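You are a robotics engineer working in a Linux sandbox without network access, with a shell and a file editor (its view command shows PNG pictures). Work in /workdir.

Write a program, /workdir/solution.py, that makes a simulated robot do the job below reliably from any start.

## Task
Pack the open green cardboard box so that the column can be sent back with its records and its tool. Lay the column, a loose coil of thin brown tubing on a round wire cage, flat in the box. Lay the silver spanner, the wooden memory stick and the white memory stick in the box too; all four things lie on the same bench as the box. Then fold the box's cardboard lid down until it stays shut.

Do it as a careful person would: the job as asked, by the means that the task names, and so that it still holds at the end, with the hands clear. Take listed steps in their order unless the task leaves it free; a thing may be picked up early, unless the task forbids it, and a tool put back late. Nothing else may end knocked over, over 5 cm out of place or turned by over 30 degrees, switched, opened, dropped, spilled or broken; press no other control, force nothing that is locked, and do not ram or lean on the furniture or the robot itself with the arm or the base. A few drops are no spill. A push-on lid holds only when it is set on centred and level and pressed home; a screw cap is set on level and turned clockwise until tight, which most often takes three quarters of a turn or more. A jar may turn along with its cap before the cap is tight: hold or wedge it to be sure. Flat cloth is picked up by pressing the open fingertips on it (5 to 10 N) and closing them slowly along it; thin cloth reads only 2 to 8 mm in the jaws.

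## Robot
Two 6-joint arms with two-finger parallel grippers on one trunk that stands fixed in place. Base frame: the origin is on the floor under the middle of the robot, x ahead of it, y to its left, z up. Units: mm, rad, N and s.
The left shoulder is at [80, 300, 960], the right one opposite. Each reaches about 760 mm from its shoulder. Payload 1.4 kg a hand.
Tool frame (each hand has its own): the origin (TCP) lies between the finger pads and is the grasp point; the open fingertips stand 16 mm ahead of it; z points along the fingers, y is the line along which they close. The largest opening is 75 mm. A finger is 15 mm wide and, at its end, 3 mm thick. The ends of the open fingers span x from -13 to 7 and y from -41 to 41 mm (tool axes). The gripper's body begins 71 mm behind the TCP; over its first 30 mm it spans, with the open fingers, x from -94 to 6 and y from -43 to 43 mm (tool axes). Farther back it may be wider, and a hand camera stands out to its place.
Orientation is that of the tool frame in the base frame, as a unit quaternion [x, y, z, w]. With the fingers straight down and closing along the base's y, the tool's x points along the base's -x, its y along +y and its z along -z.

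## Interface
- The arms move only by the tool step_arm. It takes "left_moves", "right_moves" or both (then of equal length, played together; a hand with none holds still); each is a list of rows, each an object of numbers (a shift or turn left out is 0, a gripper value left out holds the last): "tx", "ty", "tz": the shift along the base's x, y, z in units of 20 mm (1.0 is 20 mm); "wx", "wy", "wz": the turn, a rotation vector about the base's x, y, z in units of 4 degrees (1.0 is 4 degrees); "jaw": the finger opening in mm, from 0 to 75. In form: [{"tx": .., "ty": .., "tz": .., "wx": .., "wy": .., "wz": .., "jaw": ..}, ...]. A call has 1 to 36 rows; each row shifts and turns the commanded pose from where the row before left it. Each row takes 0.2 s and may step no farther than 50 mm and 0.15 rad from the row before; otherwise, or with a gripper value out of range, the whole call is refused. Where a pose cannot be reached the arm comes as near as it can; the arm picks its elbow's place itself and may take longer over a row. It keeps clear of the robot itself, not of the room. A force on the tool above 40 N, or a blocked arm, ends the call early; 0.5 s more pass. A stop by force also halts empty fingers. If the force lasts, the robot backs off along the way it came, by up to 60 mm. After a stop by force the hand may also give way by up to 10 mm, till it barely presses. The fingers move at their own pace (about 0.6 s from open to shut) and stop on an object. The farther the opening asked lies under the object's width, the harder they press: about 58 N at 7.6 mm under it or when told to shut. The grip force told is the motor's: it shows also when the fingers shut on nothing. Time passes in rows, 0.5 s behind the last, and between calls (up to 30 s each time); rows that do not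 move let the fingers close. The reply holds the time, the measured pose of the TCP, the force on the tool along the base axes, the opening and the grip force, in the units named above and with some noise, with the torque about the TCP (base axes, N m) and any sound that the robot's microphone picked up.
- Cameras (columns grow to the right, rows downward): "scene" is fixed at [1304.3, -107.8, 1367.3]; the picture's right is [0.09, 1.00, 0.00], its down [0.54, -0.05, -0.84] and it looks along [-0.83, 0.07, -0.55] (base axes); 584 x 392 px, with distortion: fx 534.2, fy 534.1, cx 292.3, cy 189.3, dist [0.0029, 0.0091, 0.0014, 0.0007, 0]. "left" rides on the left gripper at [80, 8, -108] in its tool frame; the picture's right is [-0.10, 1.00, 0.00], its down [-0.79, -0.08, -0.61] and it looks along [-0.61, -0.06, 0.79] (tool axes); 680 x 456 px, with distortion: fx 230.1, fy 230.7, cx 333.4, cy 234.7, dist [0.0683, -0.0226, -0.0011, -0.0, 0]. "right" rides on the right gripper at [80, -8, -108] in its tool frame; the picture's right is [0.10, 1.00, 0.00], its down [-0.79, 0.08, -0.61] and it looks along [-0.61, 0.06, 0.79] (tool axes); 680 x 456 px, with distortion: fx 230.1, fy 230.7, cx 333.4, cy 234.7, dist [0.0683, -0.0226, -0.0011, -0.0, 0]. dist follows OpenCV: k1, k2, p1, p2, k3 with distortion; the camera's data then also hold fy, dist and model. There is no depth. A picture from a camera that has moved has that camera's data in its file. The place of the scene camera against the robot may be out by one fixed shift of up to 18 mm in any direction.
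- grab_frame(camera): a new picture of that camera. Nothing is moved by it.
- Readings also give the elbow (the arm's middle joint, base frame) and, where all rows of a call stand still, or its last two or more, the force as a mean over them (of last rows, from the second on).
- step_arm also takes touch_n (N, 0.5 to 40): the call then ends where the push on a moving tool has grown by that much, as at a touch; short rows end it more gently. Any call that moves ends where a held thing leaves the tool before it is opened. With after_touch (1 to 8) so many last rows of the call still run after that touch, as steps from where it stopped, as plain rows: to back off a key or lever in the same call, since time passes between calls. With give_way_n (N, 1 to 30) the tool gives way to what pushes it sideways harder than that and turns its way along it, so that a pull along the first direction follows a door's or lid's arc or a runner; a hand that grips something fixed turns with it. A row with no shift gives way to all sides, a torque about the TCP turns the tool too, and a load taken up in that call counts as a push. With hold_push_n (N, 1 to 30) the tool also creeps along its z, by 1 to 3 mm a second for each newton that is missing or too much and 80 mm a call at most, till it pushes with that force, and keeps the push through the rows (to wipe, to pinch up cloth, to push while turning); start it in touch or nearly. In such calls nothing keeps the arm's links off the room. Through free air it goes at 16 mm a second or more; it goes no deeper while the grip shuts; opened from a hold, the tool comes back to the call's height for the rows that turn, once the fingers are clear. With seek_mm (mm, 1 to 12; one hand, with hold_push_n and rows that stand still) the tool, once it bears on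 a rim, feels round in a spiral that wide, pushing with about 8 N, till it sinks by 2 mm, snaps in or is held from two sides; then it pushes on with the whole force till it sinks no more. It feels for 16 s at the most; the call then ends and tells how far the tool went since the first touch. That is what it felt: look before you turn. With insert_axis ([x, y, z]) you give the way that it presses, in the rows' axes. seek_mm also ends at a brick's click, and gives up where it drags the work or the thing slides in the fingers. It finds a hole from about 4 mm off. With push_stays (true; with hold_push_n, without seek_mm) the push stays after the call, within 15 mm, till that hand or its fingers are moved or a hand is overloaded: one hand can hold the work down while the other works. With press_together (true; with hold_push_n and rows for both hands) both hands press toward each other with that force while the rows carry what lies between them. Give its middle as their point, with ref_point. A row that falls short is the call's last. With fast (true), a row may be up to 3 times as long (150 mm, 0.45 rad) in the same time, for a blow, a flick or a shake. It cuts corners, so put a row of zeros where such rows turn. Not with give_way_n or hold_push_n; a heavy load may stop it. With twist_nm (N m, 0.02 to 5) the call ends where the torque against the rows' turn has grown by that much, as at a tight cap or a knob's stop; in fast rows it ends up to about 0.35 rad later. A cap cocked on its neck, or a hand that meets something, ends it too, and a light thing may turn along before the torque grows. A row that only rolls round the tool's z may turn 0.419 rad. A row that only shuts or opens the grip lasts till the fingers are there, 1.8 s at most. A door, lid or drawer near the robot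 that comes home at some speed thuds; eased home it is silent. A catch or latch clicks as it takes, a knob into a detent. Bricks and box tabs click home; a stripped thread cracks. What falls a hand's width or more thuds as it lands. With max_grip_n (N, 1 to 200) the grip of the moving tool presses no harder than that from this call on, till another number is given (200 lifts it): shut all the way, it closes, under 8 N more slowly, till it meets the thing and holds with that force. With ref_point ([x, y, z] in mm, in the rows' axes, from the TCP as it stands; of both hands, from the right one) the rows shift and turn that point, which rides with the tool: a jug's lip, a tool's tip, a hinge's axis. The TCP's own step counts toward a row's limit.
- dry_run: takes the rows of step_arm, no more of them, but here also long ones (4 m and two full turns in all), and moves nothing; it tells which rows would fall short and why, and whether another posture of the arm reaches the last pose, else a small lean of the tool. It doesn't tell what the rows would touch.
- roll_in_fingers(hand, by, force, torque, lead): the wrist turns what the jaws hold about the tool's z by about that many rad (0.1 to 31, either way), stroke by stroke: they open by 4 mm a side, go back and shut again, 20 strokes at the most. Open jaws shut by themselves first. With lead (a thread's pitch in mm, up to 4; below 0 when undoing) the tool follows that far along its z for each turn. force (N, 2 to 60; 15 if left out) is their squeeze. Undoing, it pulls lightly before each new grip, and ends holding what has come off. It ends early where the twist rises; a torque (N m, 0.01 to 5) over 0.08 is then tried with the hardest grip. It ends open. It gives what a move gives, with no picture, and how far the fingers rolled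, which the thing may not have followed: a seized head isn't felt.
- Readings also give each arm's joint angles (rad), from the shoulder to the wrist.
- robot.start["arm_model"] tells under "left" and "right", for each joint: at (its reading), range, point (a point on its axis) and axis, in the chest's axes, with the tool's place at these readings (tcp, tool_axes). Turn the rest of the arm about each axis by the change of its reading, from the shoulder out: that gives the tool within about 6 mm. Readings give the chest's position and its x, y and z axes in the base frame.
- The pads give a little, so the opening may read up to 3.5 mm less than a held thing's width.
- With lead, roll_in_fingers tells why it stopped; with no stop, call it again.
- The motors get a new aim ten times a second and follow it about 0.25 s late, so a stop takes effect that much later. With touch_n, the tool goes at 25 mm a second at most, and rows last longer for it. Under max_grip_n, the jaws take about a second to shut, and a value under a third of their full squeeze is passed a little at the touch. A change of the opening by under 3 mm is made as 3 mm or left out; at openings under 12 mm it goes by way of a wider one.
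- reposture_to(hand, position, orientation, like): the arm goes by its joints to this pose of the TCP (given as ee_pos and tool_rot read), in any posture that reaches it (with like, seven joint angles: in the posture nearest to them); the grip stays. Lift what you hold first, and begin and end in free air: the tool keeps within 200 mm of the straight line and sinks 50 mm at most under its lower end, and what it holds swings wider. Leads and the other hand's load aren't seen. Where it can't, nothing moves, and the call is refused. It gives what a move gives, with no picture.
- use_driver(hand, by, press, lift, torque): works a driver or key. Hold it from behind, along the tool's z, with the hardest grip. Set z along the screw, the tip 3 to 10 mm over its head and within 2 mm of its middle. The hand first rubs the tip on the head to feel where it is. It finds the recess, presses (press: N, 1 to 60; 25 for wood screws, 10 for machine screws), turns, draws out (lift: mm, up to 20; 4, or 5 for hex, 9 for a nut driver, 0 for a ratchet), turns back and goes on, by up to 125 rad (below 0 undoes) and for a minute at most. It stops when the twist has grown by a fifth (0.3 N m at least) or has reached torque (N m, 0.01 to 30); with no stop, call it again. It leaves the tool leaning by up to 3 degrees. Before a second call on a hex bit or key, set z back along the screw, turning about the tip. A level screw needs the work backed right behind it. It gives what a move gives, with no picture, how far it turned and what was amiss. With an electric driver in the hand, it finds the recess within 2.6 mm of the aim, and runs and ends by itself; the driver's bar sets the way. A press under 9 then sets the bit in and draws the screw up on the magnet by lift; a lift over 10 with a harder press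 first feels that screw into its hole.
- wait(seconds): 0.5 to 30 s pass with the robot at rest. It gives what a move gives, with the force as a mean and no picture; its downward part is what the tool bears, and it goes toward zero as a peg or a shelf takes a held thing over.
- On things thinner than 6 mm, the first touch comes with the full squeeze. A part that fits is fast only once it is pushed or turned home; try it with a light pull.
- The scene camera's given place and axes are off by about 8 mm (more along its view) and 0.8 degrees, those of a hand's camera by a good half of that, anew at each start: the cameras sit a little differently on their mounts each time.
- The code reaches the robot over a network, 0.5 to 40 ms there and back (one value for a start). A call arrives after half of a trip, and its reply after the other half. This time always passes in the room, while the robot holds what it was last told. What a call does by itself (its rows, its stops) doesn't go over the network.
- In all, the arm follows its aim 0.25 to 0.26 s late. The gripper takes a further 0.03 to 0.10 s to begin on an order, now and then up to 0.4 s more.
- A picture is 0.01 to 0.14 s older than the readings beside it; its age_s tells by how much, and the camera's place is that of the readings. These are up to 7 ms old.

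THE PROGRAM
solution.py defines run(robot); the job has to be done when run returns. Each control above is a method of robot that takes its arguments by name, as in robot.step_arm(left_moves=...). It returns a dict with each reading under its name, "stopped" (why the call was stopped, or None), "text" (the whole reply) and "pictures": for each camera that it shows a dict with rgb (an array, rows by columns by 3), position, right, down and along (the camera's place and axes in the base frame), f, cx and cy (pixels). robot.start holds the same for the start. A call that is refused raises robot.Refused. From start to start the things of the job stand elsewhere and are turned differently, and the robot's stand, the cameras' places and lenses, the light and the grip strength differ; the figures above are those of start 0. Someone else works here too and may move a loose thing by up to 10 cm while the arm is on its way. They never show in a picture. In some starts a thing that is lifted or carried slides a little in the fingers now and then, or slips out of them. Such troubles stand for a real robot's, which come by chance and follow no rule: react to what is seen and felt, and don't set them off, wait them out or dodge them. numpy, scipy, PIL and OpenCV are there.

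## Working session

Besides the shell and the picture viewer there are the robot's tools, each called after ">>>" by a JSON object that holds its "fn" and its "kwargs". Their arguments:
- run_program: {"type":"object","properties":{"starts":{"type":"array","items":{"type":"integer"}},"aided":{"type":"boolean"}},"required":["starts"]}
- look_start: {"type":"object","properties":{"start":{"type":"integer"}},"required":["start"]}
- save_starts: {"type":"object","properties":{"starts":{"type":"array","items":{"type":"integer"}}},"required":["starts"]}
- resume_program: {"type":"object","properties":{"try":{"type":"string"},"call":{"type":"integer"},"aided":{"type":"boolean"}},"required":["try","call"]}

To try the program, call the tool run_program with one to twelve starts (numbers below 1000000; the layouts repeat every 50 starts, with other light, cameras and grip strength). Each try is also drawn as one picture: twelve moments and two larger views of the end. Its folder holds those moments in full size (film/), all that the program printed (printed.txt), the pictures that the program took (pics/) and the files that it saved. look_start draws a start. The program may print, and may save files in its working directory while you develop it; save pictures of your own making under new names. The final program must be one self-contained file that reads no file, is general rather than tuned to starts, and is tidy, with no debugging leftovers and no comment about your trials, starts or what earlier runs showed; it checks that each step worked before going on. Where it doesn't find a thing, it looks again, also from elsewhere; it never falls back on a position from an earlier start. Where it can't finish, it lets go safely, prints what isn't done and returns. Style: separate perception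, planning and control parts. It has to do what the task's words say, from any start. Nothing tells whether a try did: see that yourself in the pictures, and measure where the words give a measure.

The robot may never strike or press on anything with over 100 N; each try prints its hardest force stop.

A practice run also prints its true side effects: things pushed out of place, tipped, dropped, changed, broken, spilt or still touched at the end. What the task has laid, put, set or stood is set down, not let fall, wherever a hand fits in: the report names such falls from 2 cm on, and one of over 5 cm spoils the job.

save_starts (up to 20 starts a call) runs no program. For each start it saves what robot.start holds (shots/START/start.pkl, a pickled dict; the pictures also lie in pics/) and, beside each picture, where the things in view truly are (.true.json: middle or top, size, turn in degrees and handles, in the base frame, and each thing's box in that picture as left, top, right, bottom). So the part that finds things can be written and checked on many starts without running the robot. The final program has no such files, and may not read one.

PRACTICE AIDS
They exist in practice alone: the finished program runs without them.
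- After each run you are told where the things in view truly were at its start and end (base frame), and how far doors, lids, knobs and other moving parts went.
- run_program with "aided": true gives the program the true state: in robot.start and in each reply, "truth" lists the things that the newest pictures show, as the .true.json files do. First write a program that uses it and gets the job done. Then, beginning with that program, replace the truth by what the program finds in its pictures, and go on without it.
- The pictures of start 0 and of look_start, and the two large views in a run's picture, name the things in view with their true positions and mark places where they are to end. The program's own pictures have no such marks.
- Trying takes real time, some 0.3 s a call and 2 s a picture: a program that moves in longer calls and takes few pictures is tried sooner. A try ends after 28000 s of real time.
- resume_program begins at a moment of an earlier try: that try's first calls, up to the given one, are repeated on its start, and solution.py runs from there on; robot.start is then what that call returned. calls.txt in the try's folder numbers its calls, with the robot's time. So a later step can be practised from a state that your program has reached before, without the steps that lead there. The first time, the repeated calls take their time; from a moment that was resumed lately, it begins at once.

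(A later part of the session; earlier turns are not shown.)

```bash
cd /workdir; cat src/d4_eyes.py; cat src/k_control.py; cat dev/dbg.py; cat dev/build.sh
```

```text
# ======================================================================================
# Perception: pictures as calibrated views
# ======================================================================================

class Eyes:
    """Turns pictures into calibrated views, and keeps track of the box."""

    def __init__(self, start):
        self.calibration = Calibration(start)
        self.whites = {}
        self.mount_known, self.box_known = set(), False

    @property
    def box(self):
        return self.calibration.box

    def view(self, camera, picture, reading, loads):
        """A view in which the arms and their loads (balls in the tool frame) are masked."""
        white = bench_colour(picture)
        if white is not None:
            self.whites[camera] = white
        elif camera not in self.whites:
            self.whites[camera] = np.percentile(picture["rgb"], 95, axis=(0, 1)).astype(np.float32)
        poses = {hand: read_pose(reading, hand) for hand in HANDS}
        if camera in HANDS:
            poses[camera] = chained(told_pose(picture), inverted(self.calibration.mounts[camera]))
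        angles = {hand: self.calibration.nominal[hand].inverse(*poses[hand])[0] for hand in HANDS}
        jaws = {hand: reading[hand + "_gripper_width"] for hand in HANDS}
        view = View(camera, picture, self.whites[camera], angles, jaws)
        if camera in HANDS and camera not in self.mount_known:
            fit = self.calibration.fit_fingers(view)
            if fit.good and fit.share > 0.65:
                self.calibration.adopt(fit)
                self.mount_known.add(camera)
        view.pose = self.calibration.camera_pose(view)
        for hand in HANDS:
            kin, q = self.calibration.kinematics(hand), angles[hand] + self.calibration.offsets(hand)
            p, rot = kin.forward(q)
            if hand in loads:
                view.hide_balls(loads[hand][:, :3] @ rot.T + p, loads[hand][:, 3] + 6)
            if hand == camera:
                solids = [solid @ rot.T + p for solid in hand_solids(jaws[hand])]
                view.hide_solids(solids, 4 if hand in self.mount_known else 12)
            else:
                centres, radii = arm_balls(kin, q, hand_balls(jaws[hand]))
                view.hide_balls(centres, radii + 8)
        return view

    def settle(self, view, fit):
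        """Takes a fit over if it is good."""
        if fit.good:
            self.calibration.adopt(fit)
        view.pose = self.calibration.camera_pose(view)
        return fit.good

    def follow_box(self, view):
        """Whether the view shows the box where it is thought to be."""
        return self.settle(view, self.calibration.fit_box(view))

    def track_box(self, view, guesses):
        """Whether the view shows the box: near one of the guesses if there are any, or at rest, or anywhere."""
        box, fits = self.box, []
        may_be_shut = self.box_known and any(each.shut for each in (box, *guesses))

        def right_way_round(found):
            if self.box_known:
                return any(abs(wrap(found.yaw - each.yaw)) < np.pi / 2 for each in (box, *guesses))
            return hinge_evidence(view, found) > hinge_evidence(view, found.turned_about)

        def fits_near(starts):
            for start in starts:
                fit = self.calibration.fit_box(view, start)
                label = label_on_top(view, fit.box)
                lid_agrees = (may_be_shut or not fit.box.shut) if label is None else label == fit.box.shut
                if fit.good and lid_agrees and right_way_round(fit.box):
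                    yield fit

        if self.box_known:
            fits += fits_near(guesses or [None])
            if not any(fit.share > 0.8 for fit in fits):
                fits += fits_near(replace(box, lid=lid) for lid in (box.lid, LID_AJAR, 0))
        if not any(fit.share > 0.65 for fit in fits):
            rough = guess_box(view, {0, LID_AJAR, max(box.lid, LID_AJAR)} if self.box_known else [LID_AJAR])
            fits += fits_near(rough + [each.turned_about for each in rough])
        if fits:
            best = max(fits, key=lambda fit: fit.count * fit.share * (1.15 if fit is fits[0] else 1))
            self.box_known = self.settle(view, best)
        return bool(fits)
# ======================================================================================
# Control
# ======================================================================================

TRAIL = np.array([0.15, 0.8, 0.45, 0.33, 0.3, 0.3]) * DEG       # how far a moving joint trails its aim
ROW_KEYS, ROW_UNITS = ("tx", "ty", "tz", "wx", "wy", "wz"), np.repeat([20.0, 4 * DEG], 3)
ROW_LIMITS, CALL_ROWS = (48.0, 0.145), 36
SLOW, FAST = 6.0, 28.0                                          # mm a row
HELD_UP = 24.0                                                  # so far off its path, the hand has met something
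STEADY_ELBOW, SWAY_ROWS = 0.62, 6                               # a straighter arm needs so many rows to come to rest


class Setback(Exception):
    """A step did not work; it may at another try."""


class Link:
    """The robot and its latest reading."""

    def __init__(self, robot):
        self.robot, self.reading = robot, robot.start

    def picture(self, camera):
        return self.robot.grab_frame(camera=camera)["pictures"][camera]

    def step(self, hand, rows, **options):
        """Plays rows; gives the reason why they were stopped, or None."""
        try:
            self.reading = self.robot.step_arm(**{hand + "_moves": rows}, **options)
        except self.robot.Refused as refusal:
            raise Setback(f"a move was refused: {refusal}") from refusal
        return self.reading["stopped"]

    def fell_short(self, hand):
        """Whether a row of the last call fell short; no later row has then been played."""
        return f"{hand} hand out of reach" in self.reading["text"]


class Arm:
    """Moves one arm along paths of true joint angles, and makes up for the lag of its soft joints."""

    def __init__(self, hand, link, calibration):
        self.hand, self.link, self.calibration = hand, link, calibration
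        self.nominal = calibration.nominal[hand]
        self.start_anew()

    def start_anew(self):
        self.aim = read_pose(self.link.reading, self.hand)      # the pose that the robot has been told
        self.wanted = self.read_angles                          # the read angles that this is meant to bring
        self.way, self.bias = np.zeros(6), np.zeros(6)          # each joint's last direction, and its lasting error
        self.came_from = self.read_angles                       # the read angles before the last move

    @property
    def read_angles(self):
        return self.nominal.inverse(*read_pose(self.link.reading, self.hand))[0]

    @property
    def angles(self):
        return self.read_angles + self.calibration.offsets(self.hand)

    @property
    def kinematics(self):
        return self.calibration.kinematics(self.hand)

    @property
    def pose(self):
        return self.kinematics.forward(self.angles)

    @property
    def goal(self):
        return self.wanted + self.calibration.offsets(self.hand)

    @property
    def goal_pose(self):
        return self.kinematics.forward(self.goal)

    @property
    def jaw(self):
        return self.link.reading[self.hand + "_gripper_width"]

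    @property
    def miss(self):
        """From where the TCP should be to where it is."""
        return self.nominal.forward(self.read_angles)[0] - self.nominal.forward(self.wanted)[0]

    def play(self, rows, **options):
        """Whether the robot could do what the rows ask."""
        stopped = self.link.step(self.hand, rows, **options)
        if stopped:
            self.start_anew()
            raise Setback(f"the {self.hand} arm was {stopped}")
        return not self.link.fell_short(self.hand)

    def send(self, path, jaws=None):
        """Plays a row for each of the path's points; a row that would be too long is split."""
        rows, aim, way, wanted = [], self.aim, self.way, self.wanted
        self.came_from = self.read_angles
        for k, q in enumerate(path - self.calibration.offsets(self.hand)):
            way, wanted = np.clip(way + (q - wanted) / TRAIL, -1, 1), q
            lead = np.clip(q + way * TRAIL + self.bias, self.nominal.low + 0.01, self.nominal.high - 0.01)
            p, rot = self.nominal.forward(lead)
            step = np.array([p - aim[0], log_rot(rot @ aim[1].T)])
            parts = int(np.max(np.linalg.norm(step, axis=1) / ROW_LIMITS)) + 1
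            row = dict(zip(ROW_KEYS, (step.ravel() / ROW_UNITS / parts).tolist()))
            rows += [row if jaws is None else dict(row, jaw=float(np.clip(jaws[k], 0, WIDE_OPEN)))] * parts
            aim = p, rot
        rows += [{"tx": 0.0}] * (SWAY_ROWS if wanted[2] < STEADY_ELBOW else 0)
        for first in range(0, len(rows), CALL_ROWS):
            if not self.play(rows[first:first + CALL_ROWS]):
                self.start_anew()
                raise Setback(f"the {self.hand} arm has fallen short")
        self.aim, self.way, self.wanted = aim, way, wanted

    def correct(self):
        """Leads each joint against its error. Unless it has just overshot, that goes first into taking up its play."""
        change = 0.6 * (self.wanted - self.read_angles)
        overshot = (self.read_angles - self.came_from) * np.sign(change) < -0.1 * DEG
        way = np.where(overshot, self.way, np.clip(self.way + change / TRAIL, -1, 1))
        self.way, self.bias = way, np.clip(self.bias + change - (way - self.way) * TRAIL, -2 * DEG, 2 * DEG)

    def relent(self):
        """Takes the aim back to where the hand is. If that moves the hand on, it was the reckoned aim that was off."""
        self.wanted, self.way, self.bias = self.read_angles, np.zeros(6), np.zeros(6)
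        self.send(self.goal[None])
        if np.linalg.norm(self.miss) > HELD_UP / 2:
            self.start_anew()

    def follow(self, path, pace, jaws=None, correcting=True):
        """Follows a path at a pace given for each point; the slower it goes, the more often it is corrected."""
        path = np.vstack([self.goal, path])
        pace = np.broadcast_to(pace, len(path) - 1)
        p, rot = self.kinematics.forward(path)
        shifts = np.linalg.norm(np.diff(p, axis=0), axis=1)
        turns = np.linalg.norm(log_rot(rot[1:] @ transposed(rot[:-1])), axis=1)
        time = np.r_[0, np.cumsum(np.maximum(shifts / pace, turns / np.minimum(pace / 160, 0.1)) + 1e-6)]      # in rows
        at = np.linspace(0, time[-1], int(time[-1]) + 2)[1:]
        points = np.column_stack([np.interp(at, time, joint) for joint in path.T])
        calls = np.cumsum(1 / np.interp(np.interp(at, time[1:], pace), (SLOW, 14, 22), (3, 5, 34))).astype(int)
        for call in np.unique(calls):
            self.send(points[calls == call], None if jaws is None else np.interp(at[calls == call], time[1:], jaws))
            if correcting and np.linalg.norm(self.miss) > HELD_UP:
                self.relent()
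                raise Setback(f"the {self.hand} arm is held up")
            if correcting:
                self.correct()

    def glide(self, pose, pace=SLOW, correcting=True):
        """Moves the TCP along a straight line."""
        p, rot = self.goal_pose
        shares = np.linspace(0, 1, 21)[1:, None]
        path, room = self.kinematics.solve(p + shares * (pose[0] - p), exp_rot(shares * log_rot(pose[1] @ rot.T)) @ rot)
        if room.min() < -0.03:
            raise Setback(f"a place is out of the {self.hand} arm's reach")
        self.follow(path, pace, correcting=correcting)

    def settle(self, within=2.0):
        for _ in range(4):
            if np.linalg.norm(self.miss) > within:
                self.send(self.goal[None])
                self.correct()

    def touch_down(self, pose, beyond):
        """Comes to a pose at which the hand or its load meets the ground, and leans on that a little."""
        self.glide((pose[0] + 7 * way_out(pose[1]), pose[1]))
        self.settle()
        self.glide(pose, 4, correcting=False)
        self.glide((pose[0] - beyond * UP, pose[1]), 4, correcting=False)
        if self.miss[2] > beyond + 1.5:                         # friction may hold it above the ground
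            self.glide((pose[0] - (beyond + 4) * UP, pose[1]), 4, correcting=False)

    def open(self, opening, **options):
        """Sets the opening. Where the wrist is twisted off its aim, the robot gives that twist up meanwhile."""
        if not self.play([{"jaw": float(opening)}], **options):
            self.aim = self.aim[0], read_pose(self.link.reading, self.hand)[1]

    def grip(self, force):
        self.open(0, max_grip_n=force)




# ---- development tracing
import pickle, time, traceback
np.set_printoptions(precision=1, suppress=True, linewidth=220)
NAMES = {COLUMN: 'capillary column', SPANNER: '10 mm spanner', WOODEN_STICK: 'wooden memory stick', WHITE_STICK: 'white memory stick'}
D = type('D', (), dict(th={}, job=None, log=[], npic=0, ncall=0, fresh=set()))
def note(r):
    for t in r.get('truth') or []:
        n = t['name'] + ('T' if 'top' in t else ''); D.th[n] = t
def tbox():
    l, b = D.th.get('column box lid'), D.th.get('column box')
    if l is None or b is None: return None
    return Box(b['centre'][0], b['centre'][1], b['yaw'] * DEG, l['now'] * DEG)
def tt(kind):
    t = D.th.get(NAMES[kind])
    return t and Thing(kind, np.array(t['centre'], float), (t['yaw'] + (0 if 'spanner' in t['name'] else 90)) * DEG)
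def P(*a): print(f"[{D.job.link.reading['t']:5.0f} c{D.ncall} p{D.npic}]", *a, file=open('trace.txt', 'a'))
def _picture(self, camera):
    r = self.robot.grab_frame(camera=camera); note(r); D.npic += 1; D.ncall += 1
    D.log.append((camera, r['pictures'][camera], {k: v for k, v in self.reading.items() if k not in ('pictures', 'text', 'truth', 'arm_model')},
                  dict(D.th), D.job.eyes.calibration.mean.copy(), D.job.eyes.calibration.cov.copy(), dict(D.job.loads), dict(D.job.things)))
    return r['pictures'][camera]
Link.picture = _picture
_step = Link.step
def step(self, hand, rows, **o):
    D.ncall += 1
    s = _step(self, hand, rows, **o)
    if self.reading.get('heard'): P('HEARD', self.reading['heard'])
    if 'short' in self.reading['text']: P('SHORT', [l for l in self.reading['text'].split('\n') if 'short' in l])
    return s
Link.step = step
_settle = Eyes.settle
def settle(self, view, fit):
    ok = _settle(self, view, fit); b, t = self.box, tbox()
    e = '' if t is None else np.array([b.x - t.x, b.y - t.y, wrap(b.yaw - t.yaw) / DEG, (b.lid - t.lid) / DEG])
    x = '' if view.camera == 'scene' else f'off {self.calibration.offsets(view.camera) / DEG} doubt {self.calibration.doubt(view.camera, view.angles[view.camera]):.1f}'
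    if view.camera != 'scene' or not ok or fit.surprise > 12: P(f'   fit {view.camera} {"ok " if ok else "BAD"} n{fit.count} {fit.share:.2f} s{fit.surprise:.0f} err', e, x)
    return ok
Eyes.settle = settle
_find_thing = find_thing
def find_thing(kind, views, world, area, rng):
    th = _find_thing(kind, views, world, area, rng); t, tb = tt(kind), tbox(); e = ''
    if th is not None and t is not None and tb is not None:
        e = f'err {(th.centre - world.box.world(tb.local(t.centre)))[:2]} yaw {wrap(th.yaw - t.yaw) / DEG:.0f}'
    P(f'   spot {kind.name} {[v.camera[0] for v in views]} {th.likeness if th else 0:.2f}', None if th is None else th.centre[:2], e)
    return th
_misplacement = misplacement
def misplacement(*a):
    r = _misplacement(*a); P('   is_there', r); return r
def traced(cls, name, after=None):
    f = getattr(cls, name)
    def g(self, *a, **k):
        if not after: P(name, *[x.name if isinstance(x, Kind) else (np.array([x.x, x.y, x.yaw / DEG, x.lid / DEG]) if isinstance(x, Box) else x) for x in a if not isinstance(x, (np.ndarray, list)) and not (isinstance(x, tuple) and isinstance(x[0], np.ndarray))])
        r = f(self, *a, **k)
        if after: P('  ', name, after(self))
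        return r
    setattr(cls, name, g)
for n in ('survey', 'pack', 'pick', 'lay', 'slide_leg', 'swing_lid', 'recover', 'shut_lid'): traced(Job, n)
def st(a): return f"{a.hand} p {a.pose[0]} miss {a.miss} F {a.link.reading[a.hand + '_ft_force']} jaw {a.jaw}"
for n in ('touch_down', 'grip', 'open', 'settle'): traced(Arm, n, st)
_correct = Arm.correct
def correct(self):
    if np.linalg.norm(self.miss) > 10: P('   BIGMISS', st(self))
    _correct(self)
Arm.correct = correct
_travel = Job.travel
def travel(self, hand, goal, jaw=None, halt=False):
    t0 = self.link.reading['t']; _travel(self, hand, goal, jaw, halt); a = self.arms[hand]
    P(f'   travel {st(a)} clear {self.body(hand, a.jaw).clearance(a.angles):.0f} {self.link.reading["t"] - t0:.0f}s')
Job.travel = travel
_pt = plan_transfer
_ps = plan_stage
def show(name, fmt):
    f = globals()[name]
    def g(*a, **k):
        import sys
        r = f(*a, **k)
        if sys._getframe(1).f_code.co_name in ('pack', 'aim_at', 'lay', 'slide_box', 'swing_lid', '<dictcomp>'): P('  ', name, fmt(r))
        return r
    globals()[name] = g
show('plan_transfer', lambda r: f'{r.grasp_cost:.0f}+{r.lay_cost:.0f} grasp {r.grasp[:3] / DEG} {r.grasp[3]:.2f} lay {r.lay[:2]} {r.lay[2:] / DEG}')
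show('plan_stage', lambda r: f'{r.hand} {r.slot} {r.cost:.0f}')
show('plan_legs', lambda r: f'{r[1]:.0f} {[(l[0], l[1][0]) for l in r[0]]}')
show('plan_swing', lambda r: f'{r[1]:.0f} {np.round(r[0], 2).tolist()}')
show('plan_lay', lambda r: f'{r[:2]} {r[2:] / DEG}')
_Job_init = Job.__init__
_persist = Job.persist
_sb = Setback.__init__
Setback.__init__ = lambda self, m: (P('SETBACK', m), _sb(self, m))[1]
def init(self, robot):
    note(robot.start); _Job_init(self, robot); D.job = self
Job.__init__ = init
_run = run
def run(robot):
    t0 = time.time()
    try: _run(robot)
    except Exception: P(traceback.format_exc()); print('CRASH', traceback.format_exc()[-300:])
    for e in D.log: e[1]['rgb'] = cv2.imencode('.png', np.ascontiguousarray(e[1]['rgb']))[1]
    def plain(o): return {(k.name if isinstance(k, Kind) else k): ((v.kind.name, v.hold) if isinstance(v, Load) else (v.centre, v.yaw)) for k, v in o.items()}
    pickle.dump(([(*e[:6], plain(e[6]), plain(e[7])) for e in D.log], robot.start), open('log.pkl', 'wb'))
    P(f'real {time.time() - t0:.0f}s cpu {time.process_time():.0f}s')
_plan_path = plan_path
D.paths = []
def plan_path(body, start, goal, rng):
    t0 = time.process_time(); p = _plan_path(body, start, goal, rng); w = body.world
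    D.paths.append((dict(body.kinematics.__dict__), astuple(w.box), [(t.kind.name, t.centre, t.yaw) for t in w.things], w.front, body.balls, body.other_arm, start, goal, p, D.ncall))
    pickle.dump(D.paths, open('paths.pkl', 'wb'))
    if p is not None:
        q = resample(p, 5); g = body.clearance(q); mid = g[20:-20].min(initial=99)
        if g.min() < 12 or time.process_time() - t0 > 4: P(f'   PATH ends {g[0]:.0f} {g[-1]:.0f} min {g.min():.0f} mid {mid:.0f} len {len(q) * 5} cpu {time.process_time() - t0:.1f}')
    return p
#!/bin/bash
cd /workdir; cat src/[a-z]*.py > dev/lib.py
if [ -n "$1" ]; then cat dev/lib.py $1 > solution.py; else cp dev/lib.py solution.py; fi
```

```bash
cd /workdir; cat src/a_head.py src/b_geom.py; cat src/e_clear.py
```

```text
"""Pack the column, the spanner and both memory sticks into the green box and shut its lid.

Parts: geometry (arms, box), perception, planning, control, and the job itself.
Lengths are in mm and angles in rad; poses are (position, rotation matrix) in the base frame.
"""
from contextlib import suppress
from copy import copy
from dataclasses import astuple, dataclass, replace
from functools import partial

import cv2
import numpy as np
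from scipy import ndimage
from scipy.optimize import least_squares
from scipy.spatial.distance import cdist
from scipy.spatial.transform import Rotation

# ======================================================================================
# Geometry
# ======================================================================================

DEG = np.pi / 180
UP = np.array([0.0, 0.0, 1.0])
HANDS = ("left", "right")

BENCH_Z = 750.0
WORK_DEPTH, GEAR_HEIGHT = 405.0, 100.0  # behind so deep a strip of the bench stands other equipment
BOX_HALF = np.array([150.0, 107.5])     # along the hinge, across it
BOX_HEIGHT, CARD, LID_LENGTH = 98.0, 3.0, 215.0
LID_AJAR = 80 * DEG                     # the lid of the open box stands at about this angle
FLOOR_Z, RIM_Z = BENCH_Z + CARD, BENCH_Z + BOX_HEIGHT
CAGE_INNER, CAGE_OUTER, CAGE_HEIGHT = 64.0, 84.0, 34.0
TAG_INNER, TAG_HALF = 45.0, 25.0        # the column's stiff tag stands inward from the top of the cage
WIDE_OPEN = 75.0
FINGER_TIP = 16.0                       # how far the fingertips stand ahead of the TCP


def unit(v):
    return v / np.maximum(np.linalg.norm(v, axis=-1, keepdims=True), 1e-9)


def wrap(a):
    return (a + np.pi) % (2 * np.pi) - np.pi


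def ramp(values, zero, one):
    return np.clip((values - zero) / (one - zero), 0, 1)


def turn(axis, angle):
    """Rotation matrices about the x (0), y (1) or z (2) axis, for any array of angles."""
    c, s = np.cos(angle), np.sin(angle)
    i, j = (axis + 1) % 3, (axis + 2) % 3
    m = np.zeros(np.shape(angle) + (3, 3))
    m[..., axis, axis] = 1
    m[..., i, i], m[..., j, j], m[..., i, j], m[..., j, i] = c, c, -s, s
    return m


def exp_rot(vector):
    return Rotation.from_rotvec(vector).as_matrix()


def log_rot(matrix):
    return Rotation.from_matrix(matrix).as_rotvec()


def transposed(m):
    return np.swapaxes(m, -1, -2)


def rotate(m, v):
    return (m @ np.asarray(v, float)[..., None])[..., 0]


def chained(outer, inner):
    """The pose that inner, given in the frame outer, has in the frame that outer is given in."""
    return outer[0] + rotate(outer[1], inner[0]), outer[1] @ inner[1]


def inverted(pose):
    return -rotate(transposed(pose[1]), pose[0]), transposed(pose[1])


def shifted(pose, change):
    """A pose moved by change[:3] and turned by change[3:], both in its own axes."""
    return chained(pose, (change[:3], exp_rot(change[3:])))


def read_pose(reading, hand):
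    return np.array(reading[hand + "_ee_pos"], float), Rotation.from_quat(reading[hand + "_tool_rot"]).as_matrix()


def tool_rotation(heading, pitch, roll=0.0):
    """Fingers down, then leant by pitch toward the heading and rolled about the heading."""
    return turn(2, heading) @ turn(0, roll) @ turn(1, np.pi - pitch)


def refine(cost, samples, low, high, rng, rounds=14, shrink=0.8):
    """The best sample and its cost, by ever finer random draws round the best ones."""
    low, high = np.array(low, float), np.array(high, float)
    costs = cost(samples)
    for step in range(rounds):
        best = np.argsort(costs)[:48 - 42 * step // rounds]
        samples, costs = samples[best], costs[best]
        spread = (high - low) * 0.12 * shrink ** step * (rng.random((400, len(low))) < 0.5)
        fresh = np.clip(samples[rng.integers(len(best), size=400)] + rng.normal(size=spread.shape) * spread, low, high)
        samples, costs = np.vstack([samples, fresh]), np.r_[costs, cost(fresh)]
    return samples[np.argmin(costs)], costs.min()


class Kinematics:
    """One arm. Its angles: azimuth, shoulder, elbow, wrist pitch, wrist lean, tool roll."""

    LOW_WEIGHT = np.array([1, 1, 0.47, 1, 1, 1])    # a nearly straight arm sways, so the elbow needs more room

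    def __init__(self, model, chest):
        joints = [0, 1, 3, 4, 5, 6]
        point = np.array(model["point"])[joints] + chest
        axis = np.array(model["axis"])[joints]
        tcp, rot = np.array(model["tcp"]) + chest, np.array(model["tool_axes"]).T
        wrist = point[4] + axis[4] * (axis[4] @ (point[5] - point[4]))
        self.base = np.array([*point[0, :2], point[1, 2]])
        self.offset = np.linalg.norm(point[1] - self.base)
        self.upper = np.linalg.norm(point[2] - point[1])
        self.fore = np.linalg.norm(point[3] - point[2])
        self.drop = np.linalg.norm(wrist - point[3])
        self.hand = rot.T @ (tcp - wrist)
        now = self.inverse(tcp, rot)[0]
        sign = np.sign(np.sum(axis * self.axes(now), axis=1))
        travel = np.array(model["range"])[joints] - np.array(model["at"])[joints, None]
        self.low, self.high = np.sort(now[:, None] + sign[:, None] * travel, axis=1).T
        self.low[2] = 0.2               # the elbow is never stretched straight

    def chain(self, q):
        """Places of shoulder, elbow, pitch joint, wrist and TCP, and the links' rotations."""
        plane = turn(2, q[..., 0])
        upper, fore, pitch = (plane @ turn(1, q[..., 1:k].sum(-1)) for k in (2, 3, 4))
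        lean = pitch @ turn(0, q[..., 4])
        tool = lean @ turn(2, q[..., 5])
        shoulder = self.base + self.offset * plane[..., 0]
        elbow = shoulder + self.upper * upper[..., 2]
        knuckle = elbow + self.fore * fore[..., 2]
        wrist = knuckle + self.drop * pitch[..., 2]
        return (shoulder, elbow, knuckle, wrist, wrist + tool @ self.hand), (upper, fore, pitch, lean, tool)

    def forward(self, q):
        places, rotations = self.chain(q)
        return places[-1], rotations[-1]

    def axes(self, q):
        upper, _, pitch, _, tool = self.chain(q)[1]
        return np.array([UP, upper[:, 1], upper[:, 1], upper[:, 1], pitch[:, 0], tool[:, 2]])

    def inverse(self, p, rot):
        """Elbow-up angles for poses, and by how much each pose is too far away."""
        wrist = p - rot @ self.hand - self.base
        azimuth = np.arctan2(wrist[..., 1], wrist[..., 0])
        local = turn(2, -azimuth) @ rot
        pitch = np.arctan2(local[..., 0, 2], local[..., 2, 2]) % (2 * np.pi)
        lean = -np.arcsin(np.clip(local[..., 1, 2], -1, 1))
        roll = np.arctan2(local[..., 1, 0], local[..., 1, 1])
        out = np.hypot(wrist[..., 0], wrist[..., 1]) - self.offset - self.drop * np.sin(pitch)
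        up = wrist[..., 2] - self.drop * np.cos(pitch)
        span = np.hypot(out, up)
        elbow = np.arccos(np.clip((span ** 2 - self.upper ** 2 - self.fore ** 2) / (2 * self.upper * self.fore), -1, 1))
        shoulder = np.arctan2(out, up) - np.arctan2(self.fore * np.sin(elbow), self.upper + self.fore * np.cos(elbow))
        q = np.stack([azimuth, shoulder, elbow, pitch - shoulder - elbow, lean, roll], -1)
        return q, np.maximum(span - self.upper - self.fore, 0)

    def solve(self, p, rot):
        """Angles for poses, and their room: the least angle to a joint's limit (below 0: out of reach)."""
        q, beyond = self.inverse(p, rot)
        return q, self.room(q) - beyond / 100

    def room(self, q):
        return np.minimum((q - self.low) * self.LOW_WEIGHT, self.high - q).min(-1)

    def bounds(self, room):
        return self.low + room / self.LOW_WEIGHT, self.high - room


@dataclass
class Box:
    """The box's frame has x along the hinge and the hinge on the +y side; lid is 0 when shut."""
    x: float
    y: float
    yaw: float
    lid: float

    @property
    def frame(self):
        return np.array([self.x, self.y, 0.0]), turn(2, self.yaw)

    @property
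    def shut(self):
        """Whether the lid is down, or nearly."""
        return self.lid < 10 * DEG

    @property
    def turned_about(self):
        return replace(self, yaw=float(wrap(self.yaw + np.pi)))

    def lid_frame(self, angle=None):
        """Origin on the hinge, x against the hinge, y out to the lid's free edge, z out of its top."""
        origin, rot = self.frame
        angle = self.lid if angle is None else angle
        return origin + rot @ [0, BOX_HALF[1], RIM_Z + 1], rot @ turn(2, np.pi) @ turn(0, angle)

    def local(self, points):
        origin, rot = self.frame
        return (points - origin) @ rot

    def world(self, points):
        origin, rot = self.frame
        return points @ rot.T + origin

    def holds(self, points):
        return np.all(np.abs(self.local(points)[..., :2]) < BOX_HALF, -1)


@dataclass(frozen=True)
class Kind:
    name: str
    size: tuple                         # length, width, height
    grip_width: float                   # its width and its height where the fingers take it
    grip_height: float
    opening: float                      # the opening with which they come to it
    grip_at: float = 0.0                # the middle of the stretch that can be gripped, along the thing
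    grip_range: float = 0.0
    grip_force: float = 30.0


COLUMN = Kind("column", (168.0, 168.0, CAGE_HEIGHT), 20.0, CAGE_HEIGHT, 52.0)
SPANNER = Kind("spanner", (141.0, 23.0, 7.0), 10.0, 4.0, 38.0, 0.0, 30.0, 70.0)     # its thin edges need a hard grip
WOODEN_STICK = Kind("wooden memory stick", (64.0, 21.0, 10.0), 21.0, 10.0, 44.0, -4.0, 10.0)
WHITE_STICK = Kind("white memory stick", (45.0, 19.0, 8.0), 19.0, 8.0, 42.0, -4.0, 4.0)
KINDS = (COLUMN, SPANNER, WOODEN_STICK, WHITE_STICK)


@dataclass
class Thing:
    """A thing lying flat; x runs along it: toward a stick's plug, toward the column's tag."""
    kind: Kind
    centre: np.ndarray
    yaw: float = 0.0
    likeness: float = 0.0               # how plainly it was seen

    @property
    def frame(self):
        return self.centre, turn(2, self.yaw)

    @property
    def ground(self):
        return self.centre[2] - self.kind.size[2] / 2


@dataclass
class World:
    """What is known of the bench."""
    box: Box
    things: list
    front: float                        # the x of the bench's edge
    home: Box = None                    # where the box belongs

    def without(self, kind):
        return replace(self, things=[thing for thing in self.things if thing.kind is not kind])

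    def thing(self, kind):
        return next((thing for thing in self.things if thing.kind is kind), None)

    def with_box(self, box):
        """The world after the box has been slid, with what is in it."""
        def moved(thing):
            centre = box.world(self.box.local(thing.centre))
            return replace(thing, centre=centre, yaw=thing.yaw + box.yaw - self.box.yaw)

        things = [moved(thing) if self.box.holds(thing.centre) else thing for thing in self.things]
        return replace(self, box=box, things=things)


def outside(*gaps):
    """Signed distance to a solid that is bounded along axes at right angles, from the gap on each."""
    return np.sqrt(sum(np.maximum(g, 0) ** 2 for g in gaps)) + np.minimum(np.maximum.reduce(gaps), 0)


def wall_distance(box, points):
    x, y, z = np.moveaxis(box.local(points), -1, 0)
    middle = BOX_HALF - CARD / 2
    return outside(np.abs(outside(np.abs(x) - middle[0], np.abs(y) - middle[1])) - CARD / 2, z - RIM_Z)


def lid_distance(box, points, angle=None):
    origin, rot = box.lid_frame(angle)
    x, y, z = np.moveaxis((points - origin) @ rot, -1, 0)
    return outside(np.abs(x) - BOX_HALF[0], np.abs(y - LID_LENGTH / 2) - LID_LENGTH / 2, np.abs(z) - CARD / 2)


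def thing_distance(thing, points):
    x, y, z = np.moveaxis((points - thing.centre) @ thing.frame[1], -1, 0)
    length, width, height = thing.kind.size
    if thing.kind is COLUMN:
        radial = np.hypot(x, y)
        tag = outside(np.maximum(x - CAGE_INNER, TAG_INNER - x), np.abs(y) - TAG_HALF)
        return outside(np.minimum(np.maximum(radial - CAGE_OUTER, CAGE_INNER - radial), tag), z - height / 2)
    return outside(np.abs(x) - length / 2, np.abs(y) - width / 2, z - height / 2)


# ======================================================================================
# Planning: clearance
# ======================================================================================

BEAM_FRONT, BEAM_TOP = 150.0, 905.0      # the beam that carries the arms
THING_SCALE = 1.5                       # grazing a thing matters less than shoving the box
# Balls (x, y, z, radius) that fill the hand, in the tool frame; a finger's y counts from its pad.
FINGER_BALLS = np.array(
    [(x, 1.5, 13.5, 2.5) for x in (4, -3)] + [(x, 3, 2, 3.5) for x in (3, -5, -12)]
    + [(x, 5, -12, 6) for x in (1, -10, -20)] + [(x, 8, -28, 9) for x in (-2, -18, -34)]
    + [(-4, 13, -44, 12), (-28, 11, -44, 11), (-52, 9, -46, 10)]
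    + [(-7, 18, -58, 14), (-34, 14, -58, 12), (-60, 11, -58, 11), (-85, 9, -58, 9)], float)
BODY_BALLS = np.array(
    [(x, y, -76, 13) for x in (-84, -58, -30, -4) for y in (-33, 33)]
    + [(x, y, -74, 13) for x in (-84, -4) for y in (-11, 11)] + [(-44, 0, -74, 16)]
    + [(-80, y, -102, 17) for y in (-15, 15)] + [(-44, 0, z, 31) for z in (-105, -130, -155, -180)]
    + [(x, 0, -114, 8) for x in (-4, 12, 28, 44, 60)] + [(72, 0, -114, 11), (86, 0, -114, 20)], float)
# Balls on the arm's links: (joint that they start from, link whose axes they use, x, y, z, radius).
LINK_BALLS = ([(0, 0, 0, 0, z, 42) for z in (90, 150, 210)]
              + [(1, 1, x, y, 0, r) for x, r in ((0, 44), (-62, 38)) for y in (-25, 25)]
              + [(1, 1, -58 + 0.24 * z, 0, z, 40) for z in (35, 75, 115, 150, 185, 220)]
              + [(2, 2, 0, y, 0, 36) for y in (-15, 15)]
              + [(3, 2, x, 0, z, r) for x in (-48, -80) for z, r in ((0, 36), (-32, 28))])


def hand_balls(jaw):
    """The hand's balls, the fingers' first, for an opening or an array of them."""
    sides = np.repeat([0.5, -0.5, 0], [len(FINGER_BALLS), len(FINGER_BALLS), len(BODY_BALLS)])
    shut = np.vstack([FINGER_BALLS, FINGER_BALLS * [1, -1, 1, 1], BODY_BALLS])
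    return shut + np.multiply.outer(jaw, np.outer(sides, [0, 1, 0, 0]))


def thing_balls(kind):
    """Balls that fill a thing, in its own frame."""
    length, width, height = kind.size
    if kind is COLUMN:
        radius = (CAGE_OUTER - CAGE_INNER) / 2
        return np.array([((CAGE_OUTER - radius) * np.cos(a), (CAGE_OUTER - radius) * np.sin(a), z, radius)
                         for a in np.arange(28) * 2 * np.pi / 28 for z in (radius - height / 2, height / 2 - radius)])
    radius = height / 2
    return np.array([(x, y, 0, radius) for y in (radius - width / 2, width / 2 - radius)
                     for x in np.linspace(radius - length / 2, length / 2 - radius, int(length / 20) + 2)])


def arm_balls(kinematics, q, tool_balls):
    """Centres (..., n, 3) and radii (n) of the balls of a whole arm; the tool's come first."""
    places, rotations = kinematics.chain(q)
    tool = tool_balls[..., :3] @ transposed(rotations[-1]) + places[-1][..., None, :]
    links = np.stack([places[j] + rotations[k] @ np.array(ball[:3], float) for j, k, *ball in LINK_BALLS], -2)
    tool_radii = tool_balls[..., 3].reshape(-1, tool.shape[-2]).max(0, initial=0)
    return np.concatenate([tool, links], -2), np.r_[tool_radii, [ball[-1] for ball in LINK_BALLS]]


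def world_gaps(world, centres, radii, lid=True):
    """From balls to everything but the bench and the box's floor. Things count as farther off than they are."""
    beam = outside(centres[..., 0] - BEAM_FRONT, centres[..., 2] - BEAM_TOP)
    gear = outside(world.front + WORK_DEPTH - centres[..., 0], centres[..., 2] - BENCH_Z - GEAR_HEIGHT)
    nearest = np.minimum.reduce([wall_distance(world.box, centres), beam, gear])
    nearest = (np.minimum(nearest, lid_distance(world.box, centres)) if lid else nearest) - radii
    for thing in world.things:
        nearest = np.minimum(nearest, THING_SCALE * (thing_distance(thing, centres) - radii))
    return nearest


class Body:
    """An arm in its world, with the openings that its fingers will have, its load's balls and the other arm's."""

    def __init__(self, kinematics, world, jaws, load, other_arm):
        self.kinematics, self.world, self.other_arm = kinematics, world, other_arm
        self.balls = np.unique(np.vstack([*map(hand_balls, np.round(jaws)), *([] if load is None else [load])]), axis=0)

    def other_arm_distance(self, points):
        centres, radii = self.other_arm
        squares = (points ** 2).sum(-1)[..., None] - 2 * points @ centres.T + (centres ** 2).sum(-1)
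        return (np.sqrt(np.maximum(squares, 0)) - radii).min(-1)

    def gaps(self, q):
        centres, radii = arm_balls(self.kinematics, q, self.balls)
        gaps = np.minimum(world_gaps(self.world, centres, radii), centres[..., 2] - FLOOR_Z - radii)
        gaps[..., ::3] = np.minimum(gaps[..., ::3], self.other_arm_distance(centres[..., ::3, :]) - radii[::3] - 30)
        return gaps

    def clearance(self, q):
        return self.gaps(q).min(-1)
```

```bash
cd /workdir; cat src/d1_track.py; sed -n 1,400p src/c_view.py | grep -n "class Calibration" -A 110 | head -170; cat dev/audit.py; cat dev/z9.py
```

```text
# ======================================================================================
# Perception: where cameras, hands and box truly are
# ======================================================================================

class Calibration:
    """An iterated Kalman filter over the cameras' mounts, the arms' errors and the box's pose."""

    MOUNT = {"scene": slice(0, 6), "left": slice(6, 12), "right": slice(12, 18)}
    ARM = {"left": slice(18, 27), "right": slice(27, 36)}   # the joints' zero errors, then the TCP's error at the start
    BOX, SLACK = slice(36, 40), slice(40, 46)               # the slack is one picture's own error of pose
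    AT_REST, ANYWHERE = np.array([0.3, 0.3, 0.1 * DEG, 0.3 * DEG]), np.array([40, 40, 10 * DEG, 15 * DEG])
    POSTURE = np.r_[np.radians([0.05, 0.08, 0.08, 0.15, 0.1, 0.1]), 0.3, 0.3, 0.3]      # drift from picture to picture

    def __init__(self, start):
        chest = np.array(start["chest position"])
        self.nominal = {hand: Kinematics(start["arm_model"][hand], chest) for hand in HANDS}
        self.first_poses = {hand: read_pose(start, hand) for hand in HANDS}
        self.first_angles = {hand: self.nominal[hand].inverse(*self.first_poses[hand])[0] for hand in HANDS}
        self.mounts = {hand: chained(inverted(pose), told_pose(start["pictures"][hand]))
                       for hand, pose in self.first_poses.items()}
        mount, arm = [3, 3, 5.5] + [0.4 * DEG] * 3, [*np.array([0.6, 0.6, 0.7, 3.5, 2, 2.5]) * DEG, 5, 7, 3]
        self.mean = np.zeros(46)
        self.cov = np.diag(np.r_[[12] * 3, [0.9 * DEG] * 3, mount, mount, arm, arm, self.AT_REST, np.ones(6)] ** 2)

    @property
    def box(self):
        return Box(*self.mean[self.BOX])

    def offsets(self, hand):
        """True angles less read ones."""
        return self.mean[self.ARM[hand]][:6]

    def base_shift(self, hand, state):
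        errors = state[self.ARM[hand]]
        unshifted = self.nominal[hand].forward(self.first_angles[hand] + errors[:6])[0]
        return self.first_poses[hand][0] + errors[6:] - unshifted

    def kinematics(self, hand):
        """The arm as it truly stands; it goes with true angles."""
        true = copy(self.nominal[hand])
        true.base = true.base + self.base_shift(hand, self.mean)
        true.low, true.high = true.low + self.offsets(hand), true.high + self.offsets(hand)
        return true

    def tool_pose(self, hand, read_angles, state):
        p, rot = self.nominal[hand].forward(read_angles + state[self.ARM[hand]][:6])
        return p + self.base_shift(hand, state), rot

    def mount(self, hand, state):
        return shifted(self.mounts[hand], state[self.MOUNT[hand]])

    def camera_pose(self, view, state=None):
        state, camera = self.mean if state is None else state, view.camera
        if camera == "scene":
            return shifted(view.told, state[self.MOUNT[camera]] + 0.3 * state[self.SLACK])
        tool = self.tool_pose(camera, view.angles[camera], state)
        return shifted(chained(tool, self.mount(camera, state)), state[self.SLACK])

    def doubt(self, hand, read_angles):
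        """The standard error of the TCP's place relative to the box."""
        def place(state):
            return Box(*state[self.BOX]).local(self.tool_pose(hand, read_angles, state)[0])

        slopes = np.array([place(self.mean + step) - place(self.mean) for step in np.eye(len(self.mean)) * 1e-4]) / 1e-4
        return float(np.sqrt(np.trace(slopes.T @ self.cov @ slopes)))

    def fit(self, camera, mean, cov, measure, reaches):
        """Fits to what measure(state, reach) finds. Gives the result, its share of the outline and its surprise."""
        mean, cov = mean.copy(), cov.copy()
        mean[self.SLACK], cov[self.SLACK], cov[:, self.SLACK] = 0, 0, 0
        cov[self.SLACK, self.SLACK] = np.diag(np.repeat([0.7, 0.15 * DEG], 3) ** 2)
        prior, steps, state = np.linalg.inv(cov), np.diag(1e-2 * np.sqrt(np.diag(cov))), mean
        used = np.r_[self.MOUNT[camera], self.ARM.get(camera, slice(0, 0)), self.BOX, self.SLACK]
        for reach in reaches:
            misses, expected = measure(state, reach)
            for _ in range(2):
                now = misses(state)
                slopes = np.zeros((len(now), len(state)))
                for k in used:
                    slopes[:, k] = (misses(state + steps[k]) - now) / steps[k, k]
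                weights = 1 / (1 + (now / max(0.7, reach / 5)) ** 2) / max(1.3, reach / 6) ** 2
                info = prior + slopes.T * weights @ slopes
                state = state - np.linalg.solve(info, slopes.T @ (weights * now) + prior @ (state - mean))
        close, surprise = int(np.sum(np.abs(misses(state)) < 1)), float((state - mean) @ prior @ (state - mean))
        return Fit(state, np.linalg.inv(info), close, close / max(expected, 1), surprise)

    def fit_box(self, view, guess=None):
        """Fits to the box's outline: with the box at rest, or with the box anywhere near a guess."""
        mean, cov = self.mean.copy(), self.cov.copy()
        cov[self.BOX, self.BOX] += np.diag((self.AT_REST if guess is None else self.ANYWHERE) ** 2)
        if guess is not None:
            mean[self.BOX] = astuple(guess)
        if view.camera in HANDS:
            cov[self.ARM[view.camera], self.ARM[view.camera]] += np.diag(self.POSTURE ** 2)

        def measure(state, reach):
            view.pose = self.camera_pose(view, state)
            edges = find_edges(view, Box(*state[self.BOX]), reach)
            return lambda s: edges.misses(view, self.camera_pose(view, s), Box(*s[self.BOX])), edges.expected

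        reaches = (20, 10, 5, 3) if view.camera == "scene" else (45, 30, 15, 8, 4, 3)
        return self.fit(view.camera, mean, cov, measure, reaches)

    def fit_fingers(self, view):
        def measure(state, reach):
            points, pixels, normals, expected = find_fingers(view, self.mount(view.camera, state), reach)
            return lambda s: np.sum((view.project(points, self.mount(view.camera, s)) - pixels) * normals, -1), expected

        return self.fit(view.camera, self.mean, self.cov, measure, (25, 15, 8, 4, 2))

    def adopt(self, fit):
        self.mean, self.cov = fit.state.copy(), fit.cov
        self.mean[self.SLACK] = 0


@dataclass
class Fit:
    state: np.ndarray
    cov: np.ndarray
    count: int                          # points of the outline that were found where the fit puts them
    share: float
    surprise: float                     # squared Mahalanobis distance from what was expected

    @property
    def box(self):
        return Box(*self.state[Calibration.BOX])

    @property
    def good(self):
        return self.count >= 25 and self.share > 0.55 and self.surprise < 40


from logs import *
import os
np.set_printoptions(precision=0,suppress=True,linewidth=200)
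for d in sorted(glob.glob('/workdir/runs/%s_start*'%sys.argv[1])):
    r=Run(os.path.basename(d));last={}
    for e,nx in zip(r.log,r.log[1:]+r.log[-1:]):
        th=e[3];b=th.get('column box') or th.get('column boxT')
        for k in KINDS:
            t=th.get(NAMES[k])
            if t and (k not in last or last[k][0]!=t): last[k]=(t,Box(*nx[4][36:40]))
    s=''
    for k in KINDS:
        t,b=last[k];l=b.local(np.array(t['centre'],float));s+=f" {k.name[:3]} {l}{'' if b.holds(np.array(t['centre'],float)) and l[2]<753+k.size[2]/2+3 else ' !!!'}"
    tr=open(d+'/trace.txt').read()
    print(d.split('/')[-1],s,'BIG',tr.count('BIGMISS'),'BAD',tr.count(' BAD '),'HEARD',[l.split('HEARD')[1] for l in tr.split('\n') if 'HEARD' in l])
from logs import *
import re,os
np.set_printoptions(precision=1,suppress=True,linewidth=200)
H=[]
for f in sorted(glob.glob('/workdir/runs/0*_start*/trace.txt')):
    name=f.split('/')[-2]
    if name<'028' or not os.path.exists(f.replace('trace.txt','log.pkl')): continue
    T=open(f).read()
    if 'shut_lid' not in T: continue
    L=T[T.index('shut_lid'):].split('\n')
    c=lambda l:int(re.search(r' c(\d+) ',l).group(1))
    th=[c(l) for l in L[1:] if 'HEARD' in l];se=[c(l) for l in L[1:] if 'settle' in l];tr=[c(l) for l in L[1:] if 'travel' in l and se and c(l)<se[0]]
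    ps=[l.split('plan_swing')[1] for l in L if 'plan_swing' in l][:2]
    if not se: continue
    log,start=pickle.load(open(f.replace('trace.txt','log.pkl'),'rb'))
    n=int(re.search(r'p(\d+)\]',L[1]).group(1))
    b0=np.array(log[n-1][3]['column box']['centre'][:2]);b1=np.array(log[-1][3]['column box lid']['centre'][:2])
    first=[e[3]['column box'] for e in log if 'column box' in e[3]][0]
    best=min(ps,key=lambda s:float(s.split()[0]))
    d=th[0]-se[0] if th else None
    H.append((d,np.linalg.norm(b1-b0),np.linalg.norm(b1-first['centre'][:2])))
    if d is None or d<0 or np.linalg.norm(b1-b0)>6: print(name,'thud-settle',d,'of',se[0]-tr[-1],'moved',b1-b0,'yaw',first['yaw'],best)
print(len(H),np.unique([h[0] for h in H if h[0] is not None],return_counts=True),np.percentile([h[1] for h in H],[50,90,100]),np.sort([h[2] for h in H])[-8:])
```

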